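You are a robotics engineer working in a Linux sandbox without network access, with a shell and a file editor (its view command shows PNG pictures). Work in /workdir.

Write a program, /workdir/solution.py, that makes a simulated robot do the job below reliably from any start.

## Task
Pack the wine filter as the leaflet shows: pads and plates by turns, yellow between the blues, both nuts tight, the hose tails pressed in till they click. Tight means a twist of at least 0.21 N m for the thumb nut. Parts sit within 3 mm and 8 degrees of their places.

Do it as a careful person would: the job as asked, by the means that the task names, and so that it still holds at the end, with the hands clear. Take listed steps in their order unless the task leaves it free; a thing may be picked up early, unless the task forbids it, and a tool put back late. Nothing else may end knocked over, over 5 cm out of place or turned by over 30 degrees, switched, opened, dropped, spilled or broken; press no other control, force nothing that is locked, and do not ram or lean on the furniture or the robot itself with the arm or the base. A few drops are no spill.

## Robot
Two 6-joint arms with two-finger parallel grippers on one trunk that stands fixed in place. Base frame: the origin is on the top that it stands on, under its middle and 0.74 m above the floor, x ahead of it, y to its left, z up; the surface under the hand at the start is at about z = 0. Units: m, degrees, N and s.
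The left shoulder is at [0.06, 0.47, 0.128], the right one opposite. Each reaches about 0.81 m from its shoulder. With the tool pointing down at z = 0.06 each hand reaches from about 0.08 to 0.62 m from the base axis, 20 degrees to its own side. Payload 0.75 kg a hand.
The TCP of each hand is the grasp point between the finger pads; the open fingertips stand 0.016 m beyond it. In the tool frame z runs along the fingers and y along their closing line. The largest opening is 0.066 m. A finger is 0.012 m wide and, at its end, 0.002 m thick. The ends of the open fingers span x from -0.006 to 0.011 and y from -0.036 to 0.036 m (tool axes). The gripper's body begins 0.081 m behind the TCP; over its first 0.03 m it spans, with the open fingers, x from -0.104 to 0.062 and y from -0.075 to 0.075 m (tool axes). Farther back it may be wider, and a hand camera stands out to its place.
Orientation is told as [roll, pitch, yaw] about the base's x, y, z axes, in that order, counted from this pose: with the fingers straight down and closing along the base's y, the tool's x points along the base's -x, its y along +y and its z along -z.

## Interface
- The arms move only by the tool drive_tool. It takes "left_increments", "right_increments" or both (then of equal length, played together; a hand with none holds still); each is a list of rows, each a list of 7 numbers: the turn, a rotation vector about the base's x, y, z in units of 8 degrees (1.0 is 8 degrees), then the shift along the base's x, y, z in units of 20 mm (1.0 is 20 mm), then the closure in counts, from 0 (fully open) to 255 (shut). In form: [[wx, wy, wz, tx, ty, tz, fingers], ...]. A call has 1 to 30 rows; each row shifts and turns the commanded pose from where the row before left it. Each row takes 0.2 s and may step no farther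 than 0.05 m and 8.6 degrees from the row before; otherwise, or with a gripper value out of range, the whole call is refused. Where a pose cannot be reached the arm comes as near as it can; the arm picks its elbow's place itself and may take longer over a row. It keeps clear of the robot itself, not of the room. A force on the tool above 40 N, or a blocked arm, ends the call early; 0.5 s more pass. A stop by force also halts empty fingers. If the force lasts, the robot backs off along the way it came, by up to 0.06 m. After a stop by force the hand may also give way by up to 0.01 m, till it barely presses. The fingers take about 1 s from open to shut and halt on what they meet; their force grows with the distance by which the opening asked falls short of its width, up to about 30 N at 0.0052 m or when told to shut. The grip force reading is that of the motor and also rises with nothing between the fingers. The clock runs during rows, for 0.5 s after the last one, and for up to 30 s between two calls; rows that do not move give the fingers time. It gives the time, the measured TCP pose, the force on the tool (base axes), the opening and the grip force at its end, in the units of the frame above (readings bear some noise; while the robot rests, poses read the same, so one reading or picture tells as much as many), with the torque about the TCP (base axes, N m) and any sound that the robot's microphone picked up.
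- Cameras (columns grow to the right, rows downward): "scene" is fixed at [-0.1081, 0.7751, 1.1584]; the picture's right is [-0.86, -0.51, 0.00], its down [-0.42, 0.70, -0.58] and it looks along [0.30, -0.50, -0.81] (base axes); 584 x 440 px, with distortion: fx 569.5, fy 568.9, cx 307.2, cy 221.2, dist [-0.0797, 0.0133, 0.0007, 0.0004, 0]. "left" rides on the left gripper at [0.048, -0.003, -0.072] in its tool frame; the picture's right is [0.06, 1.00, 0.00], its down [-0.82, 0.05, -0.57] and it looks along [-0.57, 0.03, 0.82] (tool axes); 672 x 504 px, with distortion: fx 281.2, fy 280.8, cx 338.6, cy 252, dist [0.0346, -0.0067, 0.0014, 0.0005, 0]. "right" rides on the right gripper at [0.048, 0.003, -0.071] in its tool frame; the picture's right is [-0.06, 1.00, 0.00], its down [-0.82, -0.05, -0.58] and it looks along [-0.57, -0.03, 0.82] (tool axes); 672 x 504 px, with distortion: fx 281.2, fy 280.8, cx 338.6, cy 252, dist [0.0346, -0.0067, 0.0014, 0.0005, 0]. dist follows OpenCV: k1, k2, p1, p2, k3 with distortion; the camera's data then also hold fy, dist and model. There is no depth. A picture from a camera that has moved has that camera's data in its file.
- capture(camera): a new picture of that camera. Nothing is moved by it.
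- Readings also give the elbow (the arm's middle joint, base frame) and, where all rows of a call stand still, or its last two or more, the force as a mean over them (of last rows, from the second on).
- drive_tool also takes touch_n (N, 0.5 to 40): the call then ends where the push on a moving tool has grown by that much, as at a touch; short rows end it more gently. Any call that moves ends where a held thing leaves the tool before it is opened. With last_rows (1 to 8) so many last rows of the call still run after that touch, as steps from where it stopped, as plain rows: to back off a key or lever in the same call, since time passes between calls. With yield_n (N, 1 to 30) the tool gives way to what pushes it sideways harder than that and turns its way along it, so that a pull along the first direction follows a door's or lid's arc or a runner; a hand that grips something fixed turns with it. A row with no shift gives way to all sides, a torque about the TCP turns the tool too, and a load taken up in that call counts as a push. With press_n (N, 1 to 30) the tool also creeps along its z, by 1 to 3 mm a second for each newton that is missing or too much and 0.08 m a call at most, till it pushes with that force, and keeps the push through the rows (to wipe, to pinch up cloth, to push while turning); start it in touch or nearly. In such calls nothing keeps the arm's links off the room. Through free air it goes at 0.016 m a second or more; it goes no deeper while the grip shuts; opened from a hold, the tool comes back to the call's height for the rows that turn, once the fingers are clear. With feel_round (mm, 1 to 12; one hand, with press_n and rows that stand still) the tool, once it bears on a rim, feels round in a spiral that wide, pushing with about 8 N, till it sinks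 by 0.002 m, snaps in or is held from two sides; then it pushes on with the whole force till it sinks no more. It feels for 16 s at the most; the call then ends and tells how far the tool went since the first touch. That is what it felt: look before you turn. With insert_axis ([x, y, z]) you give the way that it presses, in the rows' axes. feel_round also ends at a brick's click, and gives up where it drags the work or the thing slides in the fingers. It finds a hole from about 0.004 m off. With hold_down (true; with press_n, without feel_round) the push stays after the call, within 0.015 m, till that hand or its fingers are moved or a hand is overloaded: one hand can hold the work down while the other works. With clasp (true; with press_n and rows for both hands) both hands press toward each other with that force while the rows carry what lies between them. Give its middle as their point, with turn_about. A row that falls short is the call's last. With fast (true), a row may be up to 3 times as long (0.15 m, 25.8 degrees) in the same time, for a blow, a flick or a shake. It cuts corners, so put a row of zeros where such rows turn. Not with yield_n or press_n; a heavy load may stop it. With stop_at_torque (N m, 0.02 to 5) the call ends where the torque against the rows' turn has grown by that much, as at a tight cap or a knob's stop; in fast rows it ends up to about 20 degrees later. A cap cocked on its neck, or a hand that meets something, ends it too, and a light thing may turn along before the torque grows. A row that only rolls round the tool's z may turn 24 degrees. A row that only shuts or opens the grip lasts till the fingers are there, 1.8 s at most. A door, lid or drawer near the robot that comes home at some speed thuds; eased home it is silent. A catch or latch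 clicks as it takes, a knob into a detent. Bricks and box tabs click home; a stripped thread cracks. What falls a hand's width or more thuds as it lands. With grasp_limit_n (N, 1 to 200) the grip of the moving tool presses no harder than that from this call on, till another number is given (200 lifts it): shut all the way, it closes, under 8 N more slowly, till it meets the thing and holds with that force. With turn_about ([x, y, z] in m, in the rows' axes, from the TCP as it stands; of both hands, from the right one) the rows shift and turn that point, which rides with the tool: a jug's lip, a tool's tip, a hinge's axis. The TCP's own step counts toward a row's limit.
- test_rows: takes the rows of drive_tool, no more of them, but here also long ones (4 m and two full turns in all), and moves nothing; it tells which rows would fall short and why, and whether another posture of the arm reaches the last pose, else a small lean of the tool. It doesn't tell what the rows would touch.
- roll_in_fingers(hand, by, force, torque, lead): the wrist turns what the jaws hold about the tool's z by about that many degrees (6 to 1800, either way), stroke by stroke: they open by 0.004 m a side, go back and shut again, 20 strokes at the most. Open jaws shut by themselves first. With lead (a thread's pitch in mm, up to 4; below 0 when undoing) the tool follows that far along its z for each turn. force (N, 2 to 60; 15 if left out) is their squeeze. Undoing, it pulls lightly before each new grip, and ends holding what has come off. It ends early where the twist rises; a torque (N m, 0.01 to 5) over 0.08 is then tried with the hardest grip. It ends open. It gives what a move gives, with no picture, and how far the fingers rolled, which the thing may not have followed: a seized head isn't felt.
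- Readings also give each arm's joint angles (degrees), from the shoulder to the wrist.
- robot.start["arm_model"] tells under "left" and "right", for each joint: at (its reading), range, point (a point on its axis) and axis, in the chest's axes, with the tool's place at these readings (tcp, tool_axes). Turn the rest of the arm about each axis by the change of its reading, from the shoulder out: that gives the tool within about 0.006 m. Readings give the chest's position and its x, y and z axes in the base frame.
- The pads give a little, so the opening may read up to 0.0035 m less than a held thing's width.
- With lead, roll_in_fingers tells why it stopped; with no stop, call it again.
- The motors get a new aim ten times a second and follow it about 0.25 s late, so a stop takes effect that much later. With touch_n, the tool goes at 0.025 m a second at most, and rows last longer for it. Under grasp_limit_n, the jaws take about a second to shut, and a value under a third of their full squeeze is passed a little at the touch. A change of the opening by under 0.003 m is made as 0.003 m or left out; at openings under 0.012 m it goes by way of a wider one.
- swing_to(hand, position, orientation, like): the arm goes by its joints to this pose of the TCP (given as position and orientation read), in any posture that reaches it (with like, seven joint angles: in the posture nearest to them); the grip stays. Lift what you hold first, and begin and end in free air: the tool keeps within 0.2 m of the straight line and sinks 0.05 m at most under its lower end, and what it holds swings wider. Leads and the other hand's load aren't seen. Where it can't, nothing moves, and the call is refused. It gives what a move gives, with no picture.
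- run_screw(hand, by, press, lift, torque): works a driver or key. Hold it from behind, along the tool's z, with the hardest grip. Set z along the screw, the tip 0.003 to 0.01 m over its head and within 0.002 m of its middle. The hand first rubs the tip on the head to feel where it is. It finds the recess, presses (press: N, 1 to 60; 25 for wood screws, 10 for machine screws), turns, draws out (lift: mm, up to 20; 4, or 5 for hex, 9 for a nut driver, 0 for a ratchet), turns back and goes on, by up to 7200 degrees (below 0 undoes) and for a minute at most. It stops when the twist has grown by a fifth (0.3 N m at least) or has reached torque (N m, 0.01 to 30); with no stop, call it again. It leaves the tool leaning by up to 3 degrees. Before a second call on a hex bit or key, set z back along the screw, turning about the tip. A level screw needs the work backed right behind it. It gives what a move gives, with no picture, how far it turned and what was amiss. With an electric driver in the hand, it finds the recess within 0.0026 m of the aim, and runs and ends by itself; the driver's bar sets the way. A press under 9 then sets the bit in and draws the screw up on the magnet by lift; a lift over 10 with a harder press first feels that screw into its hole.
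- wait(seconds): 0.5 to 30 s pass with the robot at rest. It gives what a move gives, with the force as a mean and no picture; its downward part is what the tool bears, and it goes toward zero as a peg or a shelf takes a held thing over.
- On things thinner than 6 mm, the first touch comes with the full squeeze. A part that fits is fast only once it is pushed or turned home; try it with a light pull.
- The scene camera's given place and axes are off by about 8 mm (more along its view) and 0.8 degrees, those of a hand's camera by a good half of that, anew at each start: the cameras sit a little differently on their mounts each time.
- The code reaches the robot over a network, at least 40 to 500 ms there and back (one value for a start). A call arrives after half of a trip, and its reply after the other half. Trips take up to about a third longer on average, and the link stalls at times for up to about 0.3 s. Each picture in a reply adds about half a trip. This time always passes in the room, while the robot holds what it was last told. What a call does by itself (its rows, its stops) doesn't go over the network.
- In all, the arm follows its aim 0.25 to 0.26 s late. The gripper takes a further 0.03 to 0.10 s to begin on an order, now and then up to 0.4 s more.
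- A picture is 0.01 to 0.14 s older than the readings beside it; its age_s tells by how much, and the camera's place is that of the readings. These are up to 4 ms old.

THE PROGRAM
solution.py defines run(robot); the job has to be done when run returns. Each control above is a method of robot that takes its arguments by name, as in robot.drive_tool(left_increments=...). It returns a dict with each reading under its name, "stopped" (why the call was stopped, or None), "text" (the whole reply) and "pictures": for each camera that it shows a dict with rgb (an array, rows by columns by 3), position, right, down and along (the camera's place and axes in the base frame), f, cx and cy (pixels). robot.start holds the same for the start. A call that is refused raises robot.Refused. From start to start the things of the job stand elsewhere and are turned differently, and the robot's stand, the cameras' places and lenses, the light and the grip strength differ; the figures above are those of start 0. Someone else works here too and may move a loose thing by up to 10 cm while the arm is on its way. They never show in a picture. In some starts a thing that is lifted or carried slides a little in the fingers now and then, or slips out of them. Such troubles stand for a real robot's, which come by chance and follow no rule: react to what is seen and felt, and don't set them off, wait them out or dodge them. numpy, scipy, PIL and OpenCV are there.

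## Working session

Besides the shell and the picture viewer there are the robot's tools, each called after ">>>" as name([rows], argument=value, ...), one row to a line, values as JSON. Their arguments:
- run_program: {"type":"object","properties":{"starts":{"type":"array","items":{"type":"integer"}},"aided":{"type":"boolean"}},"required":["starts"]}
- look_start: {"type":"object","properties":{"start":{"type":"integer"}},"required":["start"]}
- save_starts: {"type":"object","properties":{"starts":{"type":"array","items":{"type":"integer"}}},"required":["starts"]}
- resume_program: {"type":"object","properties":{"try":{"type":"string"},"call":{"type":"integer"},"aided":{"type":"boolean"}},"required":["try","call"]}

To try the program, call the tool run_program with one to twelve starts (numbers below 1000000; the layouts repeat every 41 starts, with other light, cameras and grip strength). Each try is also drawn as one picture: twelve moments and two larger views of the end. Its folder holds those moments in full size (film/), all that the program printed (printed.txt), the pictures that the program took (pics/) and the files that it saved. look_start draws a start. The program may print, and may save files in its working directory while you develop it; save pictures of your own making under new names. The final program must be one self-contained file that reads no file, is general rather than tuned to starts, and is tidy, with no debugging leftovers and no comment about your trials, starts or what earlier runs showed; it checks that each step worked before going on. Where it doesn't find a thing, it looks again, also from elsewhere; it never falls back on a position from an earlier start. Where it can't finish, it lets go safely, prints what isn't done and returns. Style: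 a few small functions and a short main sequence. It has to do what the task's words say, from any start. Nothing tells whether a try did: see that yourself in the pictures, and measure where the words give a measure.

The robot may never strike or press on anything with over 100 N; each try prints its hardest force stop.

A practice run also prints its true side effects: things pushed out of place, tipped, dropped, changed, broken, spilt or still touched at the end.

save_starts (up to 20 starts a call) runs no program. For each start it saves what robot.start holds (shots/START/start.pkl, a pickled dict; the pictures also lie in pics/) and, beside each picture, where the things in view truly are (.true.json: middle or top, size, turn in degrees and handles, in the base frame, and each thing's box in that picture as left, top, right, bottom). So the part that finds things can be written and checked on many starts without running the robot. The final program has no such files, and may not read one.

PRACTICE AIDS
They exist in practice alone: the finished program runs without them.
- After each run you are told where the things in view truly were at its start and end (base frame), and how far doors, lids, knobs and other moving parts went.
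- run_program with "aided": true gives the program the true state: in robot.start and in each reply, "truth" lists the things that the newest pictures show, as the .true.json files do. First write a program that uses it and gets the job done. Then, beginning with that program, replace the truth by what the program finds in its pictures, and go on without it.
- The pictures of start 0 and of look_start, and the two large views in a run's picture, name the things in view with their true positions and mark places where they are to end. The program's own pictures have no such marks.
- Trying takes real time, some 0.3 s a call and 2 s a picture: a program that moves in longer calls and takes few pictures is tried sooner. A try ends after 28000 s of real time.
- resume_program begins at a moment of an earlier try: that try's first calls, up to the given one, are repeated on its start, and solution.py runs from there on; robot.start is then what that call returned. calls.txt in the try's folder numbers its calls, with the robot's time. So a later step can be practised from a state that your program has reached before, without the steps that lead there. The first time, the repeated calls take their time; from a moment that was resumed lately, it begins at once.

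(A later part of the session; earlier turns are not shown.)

```bash
cd /workdir && cat src/e_bench.py src/d_arm.py
```

```text
# ---------------------------------------------------------------- the bench: both arms and what they know

# A seat is a part's place along and above the filter (mm), and the height at which the part meets its rod or socket.
Seat = namedtuple("Seat", "kind x z mouth")
Plan = namedtuple("Plan", "arm grip place goal")
SPOTS = [shift(x, side * y) for side in (1, -1)
         for x, y in ((0.2, 0.08), (0.33, 0.08), (0.12, 0.3), (0.25, 0.3), (0.38, 0.3), (0.5, 0.33))]


class Bench:
    def __init__(self, robot):
        self.arms = [Arm(robot, "left"), Arm(robot, "right")]
        self.arm, self.filter = self.arms[0], None
        self.hints = {kind.name: [] for kind in KINDS}
        self.obstacles = POLE.points

    def place_of(self, seat):
        return self.filter @ shift(seat.x * MM, 0, seat.z * MM)

    def add_obstacle(self, kind, place):
        self.obstacles = np.r_[self.obstacles, carry(place, kind.shape.outline(np.ones(3))[:, :3])]

    def clear(self, pose, width=WIDEST):
        """Whether the hand has room at the pose."""
        points = carry(inv(pose), self.obstacles)
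        return not (carry(pose, GRIPPER.points)[:, 2].min() < 12 * MM or GRIPPER.contains(points, 5 * MM)
                    or finger_bodies(width).contains(points, MM))

    def travel(self, arm, goal):
        """Takes a hand to a pose, over the top of everything and in front of the leaflet, with the other one aside."""
        for other in self.arms:
            if other is not arm and goal is not arm.home and apart(other.pose, other.home) > 0.04:
                self.travel(other, other.home)
        height = self.obstacles[len(POLE.points):, 2].max(initial=ROD_TOP * MM) + 0.05
        front = (arm.pose if self.filter is None else self.filter)[0, 3] + 0.06
        stops = [arm.drawn_in(pose_of(pose[:3, :3], (min(pose[0, 3], front), pose[1, 3], max(pose[2, 3], height))))
                 for pose in (arm.pose, goal)]
        short = (abs(twist(arm.pose, goal)) < doubt(12, 12, 20, 1000)).all()
        self.arm = arm
        arm.move(*() if short else stops, arm.drawn_in(goal))

    def look_at(self, place, distance, arms=()):
        """A picture from the nearest hand that can get over the place, or None."""
        for arm in sorted(arms or self.arms, key=lambda arm: arm.distance(place)):
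            pose = arm.vantage(place, distance)
            if pose is not None and self.clear(pose):
                self.travel(arm, pose)
                return arm.look()
        return None

    def search(self, kind, near, arms=()):
        """A picture of a loose thing of the kind, and its fit. Pictures at hand come first; doubts get a closer look."""
        hints = self.hints[kind.name]
        for yaw, spot in itertools.product((0, 60, -60), [near, *sorted(SPOTS, key=lambda spot: apart(spot, near))]):
            hints.sort(key=lambda hint: -apart(hint[1], near))
            while hints:
                view, guess = hints.pop()
                found = self.loose(view, kind, guess, 0.66)
                if found:
                    hints[:] = [hint for hint in hints if apart(hint[1], found.pose) > (10 + 0.8 * kind.width) * MM]
                if found and kind is not FILTER and (found.support < 0.8 or found.count < 60 or tilt(found.pose) > 8 * DEG):
                    over_leaflet = np.clip(1.5 * (found.pose - self.filter)[0, 3], 0.08 if kind.round else 0.16, 0.26)
                    view = self.look_at(level(*found.pose[:2, 3], 0.02, yaw * DEG), over_leaflet)
                    found = view and self.loose(view, kind, found.pose, 0.66 if kind.round else 0.72)
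                if found:
                    return view, found
            view = self.look_at(level(*spot[:2, 3], 0.03, yaw * DEG), 0.26, arms)
            for other in KINDS if view else ():
                if (other is FILTER) == (kind is FILTER):
                    self.hints[other.name] += [(view, guess) for guess in guesses(view, other)]
        raise Trouble(f"no {kind.name} is to be seen")

    def loose(self, view, kind, guess, least):
        """Locates a thing, but does not take the filter for a part, nor the pressure plate for a pad."""
        found = locate(view, kind, guess, least)
        if not found or kind is FILTER:
            return found
        local = inv(self.filter) @ found.pose
        over_filter = (abs(local[:2, 3]) < (0.1, 0.04)).all()
        if over_filter and (kind.round or abs(wrapped(heading(local), np.pi)) < 5 * DEG):
            return None
        return None if kind is PAD and identify(view, PRESSURE, found.pose @ shift(z=-8 * MM), ROUGH, 0.72) else found

    def calibrate(self, arm):
        """Shows the filter to the arm from several sides. The first arm also settles where the filter stands."""
        self.hints[FILTER.name].clear()
        view, sight = self.search(FILTER, shift(arm.pose[0, 3]) if self.filter is None else self.filter, [arm])
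        if self.filter is None:
            self.filter = level(*sight.pose[:2, 3], 0, heading(sight.pose) % np.pi)
        if sight.pose[:3, 0] @ self.filter[:3, 0] < 0:
            sight = sight._replace(pose=sight.pose @ turn("z", np.pi))
        arm.learn(view, sight, self.filter)
        for yaw, x, distance in ((0, 0, 0.18), (75, 50, 0.14), (0, 72, 0.1), (0, -50, 0.1), (-90, -50, 0.14), (-90, 0, 0.09)):
            aim = self.filter @ level(arm.sign * x * MM, -0.02 * (yaw == 0), 0.05, (arm.sign * yaw - 90) * DEG)
            view = self.look_at(aim, distance, [arm])
            sight = view and identify(view, FILTER, self.filter, doubt(2, 2.5, 6, 6), 0.6)
            if sight:
                arm.learn(view, sight, self.filter)
        if len(arm.sightings) < 4:
            raise Trouble(f"the {arm.side} hand could not see the filter well")
        if arm is self.arms[0]:
            self.filter = inv(arm.stand) @ self.filter
            arm.adjust(self.filter)
            self.add_obstacle(FILTER, self.filter)

    def plans(self, kind, place, goal, rise=0.025):
        """The hands and grips that reach a part at both poses: upright and in the middle first."""
        def usable(arm, hand):
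            hand = kept_above(hand, 0, kind.width)
            return arm.true.reaches(shift(z=rise) @ hand) and arm.true.reaches(hand) and self.clear(hand, opening(kind))

        options = []
        for arm in sorted(self.arms, key=lambda arm: max(arm.distance(place), arm.distance(goal))):
            starts = alike(kind, place, 0 if kind.round else arm.sign * np.pi / 2)
            ways = (range(-48, 49, 12), [0]) if kind.round else (range(0, 49, 8), range(-60, 61, 15))
            for start, lean, along in itertools.product(starts, *ways):
                grip = grip_on(kind, lean, along)
                options.append((round(np.hypot(tilt(start @ grip @ DOWN) / DEG, lean) + abs(along)), arm, grip, start))
        for _, arm, grip, start in sorted(options, key=lambda option: option[0]):
            if usable(arm, start @ grip):
                ends = [end for end in alike(kind, goal, 0 if kind.round else heading(start)) if usable(arm, end @ grip)]
                yield from (Plan(arm, grip, start, end) for end in ends[:1])


def opening(kind):
    return min(kind.width + 14, WIDEST)


def grip_on(kind, lean=0, along=0):
    """The tool's pose on a part, leaning by so many degrees and so many mm from its middle."""
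    return (shift(along * MM, 0, (kind.fingertips + 5) * MM) @ turn("y", lean * DEG) @ DOWN
            @ shift(0 if kind is NUT else -FINGER_X * MM, 0, (5 - FINGER_END) * MM))


def alike(kind, pose, yaw):
    """Poses in which the part looks the same and lies level across; those that head nearest to the yaw come first."""
    if not kind.round:
        angles = 0, np.pi
    elif tilt(pose) < DEG:
        angles = np.radians([0, -15, 15]) + yaw - heading(pose)
    else:
        angles = np.radians([0, 180]) + np.arctan2(pose[2, 1], pose[2, 0])
    return sorted((pose @ turn("z", angle) for angle in angles), key=lambda pose: abs(wrapped(heading(pose) - yaw)))


def kept_above(pose, floor, width):
    """The tool's pose, raised if need be till its fingertips are above a height."""
    return shift(z=max(0, floor + MM / 2 - carry(pose, finger_edges(width).points)[:, 2].min())) @ pose


def levelled(kind, pose):
    """The pose without a tilt that is too small to be believed."""
    return level(*pose[:3, 3], heading(pose)) if tilt(pose) < (8 if kind.round else 3) * DEG else pose


# ---------------------------------------------------------------- arms

JOINTS = [0, 1, 3, 4, 5, 6]
ROW_UNITS = np.repeat([8 * DEG, 20 * MM], 3)
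WIDEST = 66
STRAIGHT_ELBOW = 14 * DEG
STILL = np.zeros(6)


class Linkage(namedtuple("Linkage", "rest limits pivots axes tool")):
    """The geometry of an arm."""

    def forward(self, joints):
        """The tool's pose, and the twist that each joint gives it."""
        pose, axes, pivots = np.eye(4), [], []
        for axis, pivot, angle in zip(self.axes, self.pivots, joints - self.rest):
            axes.append(pose[:3, :3] @ axis)
            pivots.append(carry(pose, pivot))
            rotation = cv2.Rodrigues(axis * angle)[0]
            pose = pose @ pose_of(rotation, pivot - rotation @ pivot)
        pose = pose @ self.tool
        return pose, np.c_[axes, np.cross(axes, pose[:3, 3] - pivots)].T

    def inverse(self, pose, joints):
        for _ in range(25):
            reached, rates = self.forward(joints)
            step = np.linalg.solve(rates.T @ rates + 1e-5 * np.eye(6), rates.T @ twist(reached, pose))
            joints = joints + step / max(1, 2 * abs(step[:5]).max())
            joints[2] = max(joints[2], STRAIGHT_ELBOW)
            if norm(step) < 1e-5:
                break
        return joints

    def posture(self, pose):
        return wrapped(self.inverse(pose, self.rest)).clip(*self.limits.T)

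    def stretch(self, pose):
        """The distance from the shoulder to the wrist."""
        return norm(carry(pose @ inv(self.tool), self.pivots[4]) - self.pivots[1])

    def reaches(self, pose):
        """Whether the arm gets to the pose without standing straight, meeting its own foot or a joint's end."""
        to_foot = norm((carry(pose, HAND_ROOM.points) - self.pivots[0])[:, :2], axis=1).min()
        if not 0.218 < self.stretch(pose) < 0.594 or to_foot < 0.115:
            return False
        joints = self.posture(pose)
        room = np.minimum(joints - self.limits[:, 0], self.limits[:, 1] - joints)
        return norm(twist(self.forward(joints)[0], pose)) < MM and min(room.min(), joints[4]) > 9 * DEG

    def path(self, start, end, pace):
        """Postures, a row apart, that take the tool straight from one posture to another."""
        first = self.forward(start)[0]
        way = twist(first, self.forward(end)[0])
        if abs(end[5] - start[5]) > 100 * DEG:
            middle = (start + end) / 2
            middle = self.inverse(pose_of(self.forward(middle)[0][:3, :3], first[:3, 3] + way[3:] / 2), middle)
            return self.path(start, middle, pace) + self.path(middle, end, pace)
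        count = 1 + int(max(norm(way[:3]) / (5 * DEG), norm(way[3:]) / (24 * MM)) / pace)
        postures = [self.inverse(nudged(first, way * part), start + (end - start) * part)
                    for part in np.linspace(0, 1, count + 1)]
        return [joints for before, after in zip(postures, postures[1:])
                for joints in np.linspace(before, after, 2 + int(abs(after - before)[:5].max() / (9 * DEG)))[1:]]

    def friction(self, joints):
        """The band within which the joints' commands may lie off them without moving them."""
        reach = norm((self.forward(joints)[0][:3, 3] - self.pivots[1])[:2])
        return -np.array([0.12, 3 * reach, 0.3, 0.1, 0.1, 0.1]) * DEG, np.array([0.12, 0.1, 0.3, 0.1, 0.1, 0.1]) * DEG

    def corrected(self, offsets, stand):
        return self._replace(rest=self.rest - offsets, pivots=carry(stand, self.pivots),
                             axes=self.axes @ stand[:3, :3].T, tool=stand @ self.tool)


class Arm:
    """An arm that makes up for its joints' friction and learns its errors from sights of the filter."""

    # Likely sizes of the errors: the joints' zeros, the camera's mount, the arm's stand.
    ERRORS = np.r_[np.array([1.5, 0.7, 0.7, 3, 3, 2]) * DEG, doubt(0.5, 0.5, 1, 0.5), 2 * DEG, 0.02, 0.02]

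    def __init__(self, robot, side):
        self.robot, self.side, self.sign = robot, side, 1 if side == "left" else -1
        model, chest = robot.start["arm_model"][side], np.array(robot.start["chest position"])
        at, limits, pivots, axes = (np.array(model[key])[JOINTS] for key in ("at", "range", "point", "axis"))
        self.told = self.true = Linkage(at * DEG, limits * DEG, pivots + chest, axes / norm(axes, axis=1)[:, None],
                                        pose_of(squared_up(np.transpose(model["tool_axes"])), model["tcp"] + chest))
        self.slack, self.closure, self.sounds = np.zeros(6), 0, ""
        self.errors, self.stand, self.sightings = 0 * self.ERRORS, np.eye(4), []
        self.home = shift(0.27, self.sign * 0.38, 0.2) @ DOWN
        self.note(robot.start)
        picture = robot.start["pictures"][side]
        self.told_mount = inv(self.pose) @ camera_pose(picture)
        fingers = fit(View(picture, self.told_mount), finger_edges(self.width), np.eye(4), doubt(0.4, 0.5, 4, 4))
        self.mount = self.first_mount = inv(fingers.pose) @ self.told_mount
        self.wood = table_tint(View(picture, self.pose @ self.mount, finger_bodies(self.width).solids_at(self.pose)))

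    @property
    def pose(self):
        return self.true.forward(self.joints)[0]

    def note(self, reply):
        position, angles, joints, width, self.force, self.moment = (np.array(reply[f"{self.side}_{key}"]) for key in (
            "position", "orientation", "joint angles", "grip_width", "wrist_force", "moment"))
        pose = pose_of(Rotation.from_euler("xyz", angles * DEG).as_matrix(), position) @ DOWN
        self.joints, self.width = self.told.inverse(pose, joints[JOINTS] * DEG), float(width) / MM
        self.sounds += str(reply.get("heard", ""))

    def look(self):
        picture = self.robot.capture(camera=self.side)["pictures"][self.side]
        self.joints = self.told.inverse(camera_pose(picture) @ inv(self.told_mount), self.joints)
        return View(picture, self.pose @ self.mount, finger_bodies(self.width).solids_at(self.pose), self.wood)

    def learn(self, view, sight, place):
        """Corrects the arm's errors by a sight of the filter, which stands fixed at a place."""
        play = lever(place[:3, 3] - self.pose[:3, 3]) * doubt(0.1, 0.1, 0.25, 0.25)
        weight = inv(4 * sight.covariance + play @ play.T)
        self.sightings.append((self.joints, inv(view.pose) @ sight.pose, weight))
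        self.adjust(place)

    def adjust(self, place):
        for outlier in (1e9, 50, 20, 20):
            knowledge, pull = np.diag(self.ERRORS ** -2), -self.errors / self.ERRORS ** 2
            for joints, seen, weight in self.sightings:
                pose, rates = self.true.forward(joints)
                miss = twist(pose @ self.mount @ seen, place)
                rates = np.c_[lever(place[:3, 3] - pose[:3, 3]) @ np.c_[rates, np.kron(np.eye(2), pose[:3, :3])],
                              lever(place[:3, 3])[:, 2:5]]
                weighted = rates.T @ weight / (1 + miss @ weight @ miss / outlier)
                knowledge, pull = knowledge + weighted @ rates, pull + weighted @ miss
            self.errors = self.errors + np.linalg.solve(knowledge, pull)
            self.stand = level(*self.errors[13:], 0, self.errors[12])
            self.true = self.told.corrected(self.errors[:6], self.stand)
            self.mount = nudged(np.eye(4), self.errors[6:12]) @ self.first_mount

    def distance(self, place):
        return norm(place[:2, 3] - self.true.pivots[1][:2])

    def bearing(self, place):
        return np.arctan2(*(place[:3, 3] - self.true.pivots[1])[1::-1])

    def holds(self, kind):
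        return self.closure == 255 and -4 < self.width - kind.width < 2

    def drive(self, steps, **options):
        """Plays twists as rows, and tells why the call was stopped, if it was."""
        rows = [[*map(float, step / ROW_UNITS), self.closure] for step in [*steps, STILL]]
        reply = self.robot.drive_tool(**{f"{self.side}_increments": rows}, **options)
        self.note(reply)
        if "measured one" in str(reply["stopped"]):
            self.slack = np.zeros(6)
        return reply["stopped"]

    def open_to(self, width, force=200):
        self.closure = int(round(255 * np.clip(1 - width / WIDEST, 0, 1)))
        self.drive([STILL] * 2, grasp_limit_n=force)

    def ease(self):
        """Takes back the commands' lead, which would make the hand creep upward when it is shaken."""
        self.drive([twist(self.told.forward(self.joints + self.slack)[0], self.told.forward(self.joints)[0])])
        self.slack = np.zeros(6)

    def roll(self, degrees, step, **options):
        """Turns the wrist alone, clockwise as seen along the fingers, by so many degrees a row at most."""
        count = 1 + int(abs(degrees) / step)
        axis = self.told.forward(self.joints + self.slack)[0][:3, 2]
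        return self.drive([np.r_[axis * degrees * DEG / count, 0, 0, 0]] * count, **options)

    def follow(self, path):
        """Runs through postures, leading each joint by as much as its friction holds it back."""
        aim, steps = self.told.forward(self.joints + self.slack)[0], []
        for before, joints in zip([self.joints, *path], path):
            self.slack = np.clip(self.slack + 8 * (joints - before), *self.told.friction(joints))
            step = twist(aim, self.told.forward(joints + self.slack)[0])
            parts = 1 + int(max(norm(step[:3]) / (8 * DEG), norm(step[3:]) / 0.045))
            aim, steps = nudged(aim, step), steps + [step / parts] * parts
        for first in range(0, len(steps), 29):
            stopped = self.drive(steps[first:first + 29])
            if stopped:
                raise Trouble(stopped)

    def move(self, *poses, pace=1.0):
        postures = [self.joints, *map(self.true.posture, poses)]
        self.follow(sum((self.true.path(*ends, pace) for ends in zip(postures, postures[1:])), []))

    def settle(self, pose, tolerance):
        """Moves to the pose again and again, till the jerky joints rest near enough or the hand bears on something."""
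        for _ in range(8):
            if (abs(twist(self.pose, pose)) < tolerance).all():
                break
            self.move(pose)
            if self.force[2] > 13 and self.pose[2, 3] > pose[2, 3]:
                break

    def wiggle_to(self, pose):
        """Goes slowly to the pose while the wrist circles a little, so that a hole finds its rod."""
        part, phase = np.arange(1, 25) / 24, np.arange(1, 25) * 2 * np.pi / 7
        circles = np.c_[np.zeros((24, 3)), np.sin(phase), np.cos(phase), 0.7 * np.sin(0.61 * phase)]
        size = 0.45 * DEG * np.minimum(3 * part, 8 * (1 - part)).clip(max=1)
        way = self.true.inverse(pose, self.joints) - self.joints
        self.follow(list(self.joints + np.outer(part, way) + size[:, None] * circles))

    def drawn_in(self, pose):
        """The pose, shifted toward the shoulder till it is within reach."""
        inward = self.true.pivots[1][:2] - pose[:2, 3]
        poses = [shift(*inward * part) @ pose for part in np.arange(0, 0.4, 0.01)]
        return next((pose for pose in poses if self.true.stretch(pose) < 0.6), pose)

    def vantage(self, place, distance):
        """A pose, as upright as can be reached, from which the tool points at a place and has its heading."""
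        away = self.bearing(place)
        poses = [level(*place[:3, 3], away) @ turn("y", -lean * DEG) @ turn("z", heading(place) - away) @ DOWN
                 @ shift(z=-distance) for lean in range(0, 70, 10)]
        return next(filter(self.true.reaches, poses), None)
```

```bash
cd /workdir && cat src/a_geometry.py src/b_things.py src/c_vision.py src/c_vision2.py
```

```text
"""Packs the wine filter: pads and plates by turns, pressure plate, washers, nuts, hose tails.

Things are found by their colour and placed by fitting their edges to the hand cameras'
pictures. Each arm first learns its own errors from sights of the filter, which stands fixed.
Lengths are in metres; poses are 4 x 4 matrices in the base frame.
"""
import contextlib
import functools
import itertools
from collections import namedtuple

import cv2
import numpy as np
from scipy.spatial import ConvexHull
from scipy.spatial.transform import Rotation

MM = 0.001
DEG = np.pi / 180
DOWN = np.diag([-1.0, 1.0, -1.0, 1.0])
norm = np.linalg.norm
inv = np.linalg.inv


class Trouble(Exception):
    """A step did not work."""


# ---------------------------------------------------------------- poses

def pose_of(rotation=np.eye(3), position=(0, 0, 0)):
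    pose = np.eye(4)
    pose[:3, :3], pose[:3, 3] = rotation, position
    return pose


def shift(x=0.0, y=0.0, z=0.0):
    return pose_of(position=(x, y, z))


def turn(axis, angle):
    return pose_of(Rotation.from_euler(axis, angle).as_matrix())


def squared_up(matrix):
    u, _, v = np.linalg.svd(matrix)
    return u @ v


def carry(pose, points):
    return np.asarray(points, float) @ pose[:3, :3].T + pose[:3, 3]


def twist(start, end):
    """The rotation vector and the shift that lead from one pose to another."""
    rotation = Rotation.from_matrix(end[:3, :3] @ start[:3, :3].T).as_rotvec()
    return np.r_[rotation, end[:3, 3] - start[:3, 3]]


def nudged(pose, step):
    return pose_of(Rotation.from_rotvec(step[:3]).as_matrix() @ pose[:3, :3], pose[:3, 3] + step[3:])


def lever(arm):
    """The matrix that turns a twist about one point into the twist about a point so far from it."""
    return np.block([[np.eye(3), np.zeros((3, 3))], [np.cross(arm, np.eye(3)), np.eye(3)]])


def heading(pose):
    return np.arctan2(-pose[0, 1], pose[1, 1])


def tilt(pose):
    return np.arccos(np.clip(pose[2, 2], -1, 1))


def level(x, y, z, yaw=0.0):
    return shift(x, y, z) @ turn("z", yaw)


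def apart(a, b):
    """The distance between two poses as seen from above."""
    return norm(a[:2, 3] - b[:2, 3])


def wrapped(angle, period=2 * np.pi):
    return (angle + period / 2) % period - period / 2


# ---------------------------------------------------------------- shapes (given in mm)

class Shape:
    """Edge points with their directions, upright cylinders, and the convex solids that hide edges."""

    def __init__(self, edges=(), posts=(), solids=()):
        self.edges = np.reshape(edges, (-1, 6))
        self.points, self.posts, self.solids = self.edges[:, :3], list(posts), list(solids)

    def __add__(self, other):
        return Shape(np.r_[self.edges, other.edges], self.posts + other.posts, self.solids + other.solids)

    def solids_at(self, pose):
        return [planes @ inv(pose) for planes in self.solids]

    def contains(self, points, margin):
        return any((points @ planes[:, :3].T + planes[:, 3] < margin).all(axis=1).any() for planes in self.solids)

    def outline(self, eye):
        """The edges, with the sides of the cylinders as they are seen from a point."""
        edges = [self.edges]
        for x, radius, low, high in self.posts:
            sight = eye[:2] - (x, 0)
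            spread = np.arccos(min(radius / max(norm(sight), 1e-6), 1.0))
            for angle in np.arctan2(sight[1], sight[0]) + np.array([-spread, spread]):
                side = x + radius * np.cos(angle), radius * np.sin(angle)
                edges.append([(*side, z, 0, 0, 1) for z in np.arange(low + MM, high, 2 * MM)])
        return np.vstack(edges)


def line(start, end, spacing=3.0):
    start, end = np.array(start, float), np.array(end, float)
    count = max(int(norm(end - start) / spacing), 2)
    points = start + np.outer(np.arange(1, count) / count, end - start)
    return Shape(np.c_[points * MM, np.tile((end - start) / norm(end - start), (count - 1, 1))])


def rim(x, half_x, half_y, z):
    corners = [(x + a * half_x, b * half_y, z) for a, b in ((-1, -1), (1, -1), (1, 1), (-1, 1))]
    return sum((line(corners[i - 1], corners[i]) for i in range(4)), Shape())


def ring(x, radius, z):
    angles = np.linspace(0, 2 * np.pi, int(14 + 2 * radius), endpoint=False)
    cos, sin = np.cos(angles), np.sin(angles)
    return Shape(np.c_[(x + radius * cos) * MM, radius * sin * MM, z * MM + 0 * cos, -sin, cos, 0 * cos])


def solid(corners, grown=-0.25):
    planes = np.unique(ConvexHull(np.array(list(corners)) * MM).equations.round(7), axis=0)
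    return Shape(solids=[planes - (0, 0, 0, grown * MM)])


def slab(x, half_x, half_y, low, high):
    """A box with the edges of its top."""
    corners = itertools.product((x - half_x, x + half_x), (-half_y, half_y), (low, high))
    return rim(x, half_x, half_y, high) + solid(corners)


def post(x, radius, low, high):
    """An upright cylinder with its two sides."""
    corners = np.r_[ring(x, radius, low).edges, ring(x, radius, high).edges][:, :3] / MM
    return Shape(posts=[np.array([x, radius, low, high]) * MM]) + solid(corners)


def hidden(points, eye, solids):
    """Which of the points lie behind one of the solids."""
    behind = np.zeros(len(points), bool)
    for planes in solids:
        outside = planes[:, :3] @ eye + planes[:, 3]
        rate = (points - eye) @ planes[:, :3].T + 1e-12
        crossing = -outside / rate
        enters = np.where(rate < 0, crossing, 0).max(axis=1).clip(min=0)
        leaves = np.where(rate > 0, crossing, 1).min(axis=1).clip(max=1)
        behind |= enters < leaves
    return behind


# ---------------------------------------------------------------- the things (sizes in mm)

ROD_X, ROD_TOP, THREAD_TOP, BED_TOP, SOCKET_X = 72, 106.4, 94, 30, 24
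FINGER_X, FINGER_END = 2.5, 16


def both(make):
    return make(-1) + make(1)


@functools.cache
def finger_edges(width):
    def one(side):
        def at(x, y, z):
            return x + FINGER_X, side * (width / 2 + y), z
        return (line(at(5, 0, 16), at(-5, 0, 16), 1) + line(at(5, 1.4, 16), at(11.5, 19.3, -19.7), 1.5)
                + line(at(-5, 0, 16), at(-20, 4.2, -30), 2))
    return both(one)


@functools.cache
def finger_bodies(width):
    tip = [(5, 0, 16), (-5, 0, 16), (5, 2, 16), (-5, 2, 16), (13.6, 0, -31), (13.6, 26, -31), (-20, 4, -30), (-20, 26, -30)]
    root = [(13, 2, -27), (13, 26, -27), (23, 6, -46), (23, 60, -46), (-20, 4, -30), (-33, 8, -65), (-33, 60, -65)]

    def one(side):
        return sum((solid([(x + FINGER_X, side * (width / 2 + y), z) for x, y, z in corners], 0.8)
                    for corners in (tip, root)), Shape())
    return both(one)


def plate_shape(thickness):
    return slab(0, 88, 28, 0, thickness) + rim(0, 88, 28, 0) + both(lambda side: ring(side * ROD_X, 4.75, thickness))


def drum(x, radius, low, high):
    return post(x, radius, low, high) + ring(x, radius, low) + ring(x, radius, high)


GRIPPER = slab(-21, 83, 75, -150, -81)
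HAND_ROOM = rim(7, 28, 75, -81) + ring(0, 55, 0)
POLE = sum((ring(0, 45, z) for z in range(0, 400, 30)), Shape())
BASE = slab(0, 99.7, 39.75, 0, 17.8) + rim(0, 99.7, 39.75, 1) + slab(0, 88, 28, 18, BED_TOP)
TABS = both(lambda side: slab(side * 111.2, 11.2, 12.3, 0, 3.1) + ring(side * 112.2, 4.65, 7))
RODS = both(lambda side: post(side * ROD_X, 3.8, BED_TOP, ROD_TOP - 1) + ring(side * ROD_X, 3, ROD_TOP))
SOCKETS = both(lambda side: drum(side * SOCKET_X, 9, 12, 24.3) + ring(side * SOCKET_X, 6.3, 24.3))

# A colour is the least and the most of log(red / green), log(blue / green) and log(green), counted from the table's.
COLOURS = {"red": ((-0.08, 0.2, -2), (9, 9, 0.3)), "blue": ((-9, 0.45, -2), (-0.33, 9, 9)),
           "yellow": ((-9, -9, -2), (9, -0.22, 9)), "pale": ((-0.5, 0.13, -0.8), (-0.1, 0.6, 9)),
           "white": ((-0.5, 0.13, 0.25), (-0.1, 0.6, 9)), "dark": ((-0.45, 0.13, -9), (-0.1, 0.55, 0.1))}

# A part's origin is the middle of its underside. It is gripped across its width, with the fingertips at a height.
Kind = namedtuple("Kind", "name colour shape round width thickness fingertips")
FILTER = Kind("filter", "red", BASE + TABS + RODS, False, 80, BED_TOP, 0)
PAD = Kind("filter pad", "white", plate_shape(4), False, 56, 4, -7)
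BLUE = Kind("blue filter plate", "blue", plate_shape(8), False, 56, 8, -6)
YELLOW = BLUE._replace(name="yellow filter plate", colour="yellow")
PRESSURE = Kind("pressure plate", "pale", plate_shape(12) + SOCKETS, False, 56, 12, -6)
WASHER = Kind("thick washer", "dark", drum(0, 11.95, 0, 4) + ring(0, 4.7, 4), True, 24, 4, -5)
NUT = Kind("thumb nut", "yellow", drum(0, 14.75, 4, 16) + ring(0, 4.25, 16), True, 30, 16, 2)
TAIL = Kind("hose tail", "pale", drum(0, 8.85, 11, 23) + post(0, 5.5, 23, 44) + ring(0, 4, 48), True, 18, 48, 13)
KINDS = FILTER, PAD, BLUE, YELLOW, PRESSURE, WASHER, NUT, TAIL


# ---------------------------------------------------------------- pictures

class View:
    """A picture, the pose of its camera, the solids in its way, and the tint that the table's wood has in it."""

    def __init__(self, picture, pose, blockers=(), wood=None):
        self.pose, self.blockers, self.wood = pose, list(blockers), wood
        self.rgb = picture["rgb"].astype(np.float32)
        self.focal = np.array([picture["f"], picture.get("fy", picture["f"])])
        self.centre = np.array([picture["cx"], picture["cy"]])
        self.dist = np.array(picture.get("dist", np.zeros(5)), float)
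        self.smooth = cv2.GaussianBlur(self.rgb, (0, 0), 1.0)
        red, green, blue = cv2.split(np.log(self.smooth + 4))
        self.tint = np.dstack([red - green, blue - green, green])
        dx, dy = (cv2.Sobel(self.smooth, -1, *order, scale=1 / 8) for order in ((1, 0), (0, 1)))
        xx, yy, xy = (dx * dx).sum(2), (dy * dy).sum(2), (dx * dy).sum(2)
        self.grain = np.dstack([xx - yy, 2 * xy]) / (xx + yy + 30)[..., None]

    def move_to(self, pose):
        self.blockers = [planes @ self.pose @ inv(pose) for planes in self.blockers]
        self.pose = pose

    def project(self, points):
        """The pixels of points; those far outside the field of view get (-999, -999)."""
        local = carry(inv(self.pose), points)
        x, y = (local[..., i] / np.maximum(local[..., 2], 1e-4) for i in (0, 1))
        k1, k2, p1, p2, k3 = self.dist
        rr = x * x + y * y
        gain = 1 + rr * (k1 + rr * (k2 + rr * k3))
        bent = np.stack([x * gain + 2 * p1 * x * y + p2 * (rr + 2 * x * x),
                         y * gain + 2 * p2 * x * y + p1 * (rr + 2 * y * y)], axis=-1)
        return np.where((rr < 3)[..., None], bent * self.focal + self.centre, -999.0)

    def inside(self, pixels, margin=4):
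        return ((pixels >= margin) & (pixels < np.array(self.rgb.shape[1::-1]) - margin)).all(axis=-1)

    def sees(self, points, blockers=()):
        return self.inside(self.project(points)) & ~hidden(points, self.pose[:3, 3], [*self.blockers, *blockers])

    def edges_of(self, shape, pose):
        """The visible edge points of a shape, their pixels, and their normals in the picture."""
        edges = shape.outline(carry(inv(pose), self.pose[:3, 3]))
        points, along = carry(pose, edges[:, :3]), edges[:, 3:] @ pose[:3, :3].T
        seen = self.sees(points, shape.solids_at(pose))
        points, along = points[seen], along[seen]
        pixels = self.project(points)
        step = self.project(points + 1e-4 * along) - pixels
        return points, pixels, step[:, ::-1] * (1, -1) / (norm(step, axis=1, keepdims=True) + 1e-12)

    def slopes(self, points, normals, origin):
        """How far edge points move along their normals for a twist about the origin."""
        local = carry(inv(self.pose), points)
        across = normals * self.focal / local[:, 2:]
        pull = np.c_[across, -(across * local[:, :2]).sum(1) / local[:, 2]] @ self.pose[:3, :3].T
        return np.c_[np.cross(points - origin, pull), pull]

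    def nearest_edges(self, pixels, normals, reach):
        """The offset to the likeliest edge along each normal, and that edge's clearness (0 to 1)."""
        offsets = np.arange(-reach - 1.5, reach + 1.6, 0.5)
        lines = pixels[:, None] + offsets[:, None] * normals[:, None]
        beside = (normals[:, ::-1] * (1, -1))[:, None]
        strips = [sampled(self.rgb, lines + k * beside, cv2.INTER_CUBIC) for k in (-1.2, 0, 1.2)]
        profile = sum(strips) / 3
        rise = norm(profile[:, 4:] + profile[:, 3:-1] - profile[:, 1:-3] - profile[:, :-4], axis=2) / 3
        skew = norm(strips[2] - strips[0], axis=2)[:, 3:-3] / 2.4
        before, peak, after, offsets = rise[:, :-2], rise[:, 1:-1], rise[:, 2:], offsets[3:-3]
        clear = peak ** 2 / (peak ** 2 + 30) * ((peak >= before) & (peak > after) & (skew < 0.7 * peak + 2))
        best = np.arange(len(pixels)), (clear * peak ** 0.25 * np.exp(-(offsets / reach) ** 2)).argmax(axis=1)
        finer = 0.25 * (after - before)[best] / np.maximum((2 * peak - before - after)[best], 1e-6)
        return offsets[best[1]] + finer.clip(-0.5, 0.5), clear[best]


def sampled(image, pixels, method=cv2.INTER_LINEAR):
    return cv2.remap(image, pixels.astype(np.float32), None, method, borderMode=cv2.BORDER_REPLICATE)


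# ---------------------------------------------------------------- fitting shapes to pictures

Fit = namedtuple("Fit", "pose support count covariance")


def doubt(tilt_deg, yaw_deg, side_mm, height_mm):
    """How far a guessed pose may be off, as the six parts of a twist."""
    return np.r_[np.array([tilt_deg, tilt_deg, yaw_deg]) * DEG, np.array([side_mm, side_mm, height_mm]) * MM]


def refine(view, shape, pose, guess, spread):
    """Draws the shape's edges onto the nearest edges of the picture."""
    prior = np.diag(spread ** -2.0)
    for reach in (6, 4, 3, 2, 2, 2):
        points, pixels, normals = view.edges_of(shape, pose)
        if len(points) < 8:
            return Fit(pose, 0, 0, inv(prior))
        slopes, (offsets, clear) = view.slopes(points, normals, pose[:3, 3]), view.nearest_edges(pixels, normals, reach)
        step, scale = np.zeros(6), reach ** 2 / 8
        for width in (3 * scale, 1.5 * scale, scale):
            weighted = slopes.T * clear / (1 + ((offsets - slopes @ step) / width) ** 2) ** 2 / (0.5 + scale) ** 2
            knowledge = weighted @ slopes + prior
            step = np.linalg.solve(knowledge, weighted @ offsets + prior @ twist(pose, guess))
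        pose = nudged(pose, step)
    agreed = np.minimum(2 * clear, 1) * np.exp(-(offsets - slopes @ step) ** 2)
    return Fit(pose, agreed.mean(), agreed.sum(), inv(knowledge))


def likely_shifts(view, shape, pose, span):
    """The pose, shifted across the picture to where its outline suits best, each with its score."""
    points, pixels, normals = view.edges_of(shape, pose)
    if len(points) < 8:
        return []
    metres = np.median(carry(inv(view.pose), points)[:, 2]) / view.focal[0]
    count = min(int(span / metres / 1.5) + 1, 30)
    steps = np.arange(-count, count + 1) * 1.5
    grid = np.stack(np.meshgrid(steps, steps), axis=-1)
    few = slice(None, None, 1 + len(points) // 150)
    grain = sampled(view.grain, pixels[few] + grid.reshape(-1, 1, 2))
    wanted = np.c_[normals[few, 0] ** 2 - normals[few, 1] ** 2, 2 * normals[few, 0] * normals[few, 1]]
    score = (grain.reshape(len(grain), -1) @ wanted.ravel()).reshape(grid.shape[:2]) / len(wanted)
    peaks = score == cv2.dilate(score, np.ones((5, 5)))
    best = np.argsort(-score[peaks])[:3]
    return [(value, shift(*view.pose[:3, :2] @ move * metres) @ pose)
            for value, move in zip(score[peaks][best], grid[peaks][best])]


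def fit(view, shape, guess, spread):
    """The pose near the guess at which the shape suits the picture best."""
    sight = guess[:3, 3] - view.pose[:3, 3]
    deeper, turned = np.r_[0, 0, 0, spread[3:] * sight / norm(sight)], spread * (np.arange(6) == spread[:3].argmax())
    shifts = [found for a, b in itertools.product((-1.2, 0, 1.2), repeat=2)
              for found in likely_shifts(view, shape, nudged(guess, a * deeper + b * turned), 2.5 * spread[3:].max())]
    starts = [guess] + [pose for _, pose in sorted(shifts, key=lambda found: -found[0])[:6]]
    fits = [refine(view, shape, start, guess, spread) for start in starts]
    return max(fits, key=lambda found: found.count * found.support - norm(twist(guess, found.pose) / spread) ** 2 / 4)


def camera_pose(picture):
    return pose_of(squared_up(np.c_[picture["right"], picture["down"], picture["along"]]), picture["position"])


# ---------------------------------------------------------------- finding things in a picture

ROUGH = doubt(3, 4, 8, 8)


def table_grid(cell, height):
    xs, ys = np.arange(-0.05, 0.8, cell), np.arange(-0.62, 0.68, cell)
    return np.stack(np.broadcast_arrays(xs, ys[:, None], height), axis=-1)


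def table_tint(view):
    points = table_grid(0.02, 0)[:, :27].reshape(-1, 3)
    return np.median(sampled(view.tint, view.project(points[None, view.sees(points)]))[0], axis=0)[:2]


def coloured(view, kind, shade=0.0):
    """The pixels that have the kind's colour, or would have it but for so much shade."""
    wood = view.tint[(abs(view.tint[..., :2] - view.wood) < 0.08).all(axis=2)]
    tint = view.tint - np.float32([*view.wood, np.median(np.r_[wood[:, 2], 4.7])])
    least, most = np.array(COLOURS[kind.colour], float)
    return cv2.inRange(tint, least - (0, 0, shade), most) / np.float32(255)


def footprint(outline, margin=4):
    """A filter that gives a patch's share of an outline, less its share of the band around it."""
    half = int(abs(outline).max()) + margin + 1
    inside = np.zeros((2 * half + 1,) * 2, np.float32)
    cv2.fillConvexPoly(inside, cv2.convexHull(np.int32(outline + half + 0.5)), 1)
    band = cv2.dilate(inside, cv2.getStructuringElement(cv2.MORPH_ELLIPSE, (2 * margin + 1,) * 2)) - inside
    return inside / inside.sum() - band / band.sum()


def guesses(view, kind):
    """The poses at which the picture shows a patch of the kind's colour and outline."""
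    outline, cell, height = kind.shape.points, (2 if kind.round else 3) * MM, 0 if kind is FILTER else 11 * MM
    grid = table_grid(cell, height + np.median(outline[:, 2]))
    pixels = view.project(grid)
    plan = sampled(coloured(view, kind), pixels) * view.inside(pixels)
    yaws = np.arange(0, 1 if kind.round else 180, 7.5) * DEG
    scores = np.dstack([cv2.filter2D(plan, -1, footprint(carry(turn("z", yaw), outline)[:, :2] / cell)) for yaw in yaws])
    best = scores.max(axis=2) * (norm(grid - view.pose[:3, 3], axis=2) < 0.52)
    for _ in range(8):
        spot = np.unravel_index(best.argmax(), best.shape)
        if best[spot] < (0.15 if kind is FILTER else 0.4 if kind.round else 0.6):
            break
        yield level(*grid[spot][:2], height, yaws[scores[spot].argmax()])
        best[norm(grid - grid[spot], axis=2) < kind.width * MM] = 0


def identify(view, kind, guess, spread, least=0.55):
    """The fit of the kind's shape near the guess, or None if the edges or the colour there are not its own."""
    found = fit(view, kind.shape, guess, spread)
    if found.support < least or found.count < (25 if kind.round else 80):
        return None
    patch = np.zeros(view.rgb.shape[:2], np.uint8)
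    cv2.fillConvexPoly(patch, cv2.convexHull(np.int32(view.edges_of(kind.shape, found.pose)[1])), 1)
    return found if coloured(view, kind, 0.6)[patch > 0].mean() > (0.05 if kind is FILTER else 0.45) else None


def locate(view, kind, guess, least):
    """Identifies a loose thing. A round one that does not suit the guess well is also tried tipped and lying."""
    fits = [identify(view, kind, guess, ROUGH, least)]
    if kind.round and not (fits[0] and fits[0].support > 0.75 and tilt(guess) < 8 * DEG):
        eye, middle = view.pose[:3, 3], shift(z=kind.thickness / 2 * MM)
        sight = (guess @ middle)[:3, 3] - eye
        centre = eye + sight * (13 * MM - eye[2]) / sight[2]
        for yaw, tip in itertools.product(range(0, 360, 36), (35, 80)):
            tipped = level(*centre, yaw * DEG) @ turn("y", tip * DEG) @ inv(middle)
            fits.append(identify(view, kind, tipped, doubt(12, 13, 6, 5), least + 0.05))
    return max(filter(None, fits), key=lambda found: found.support ** 2 * found.count, default=None)
```

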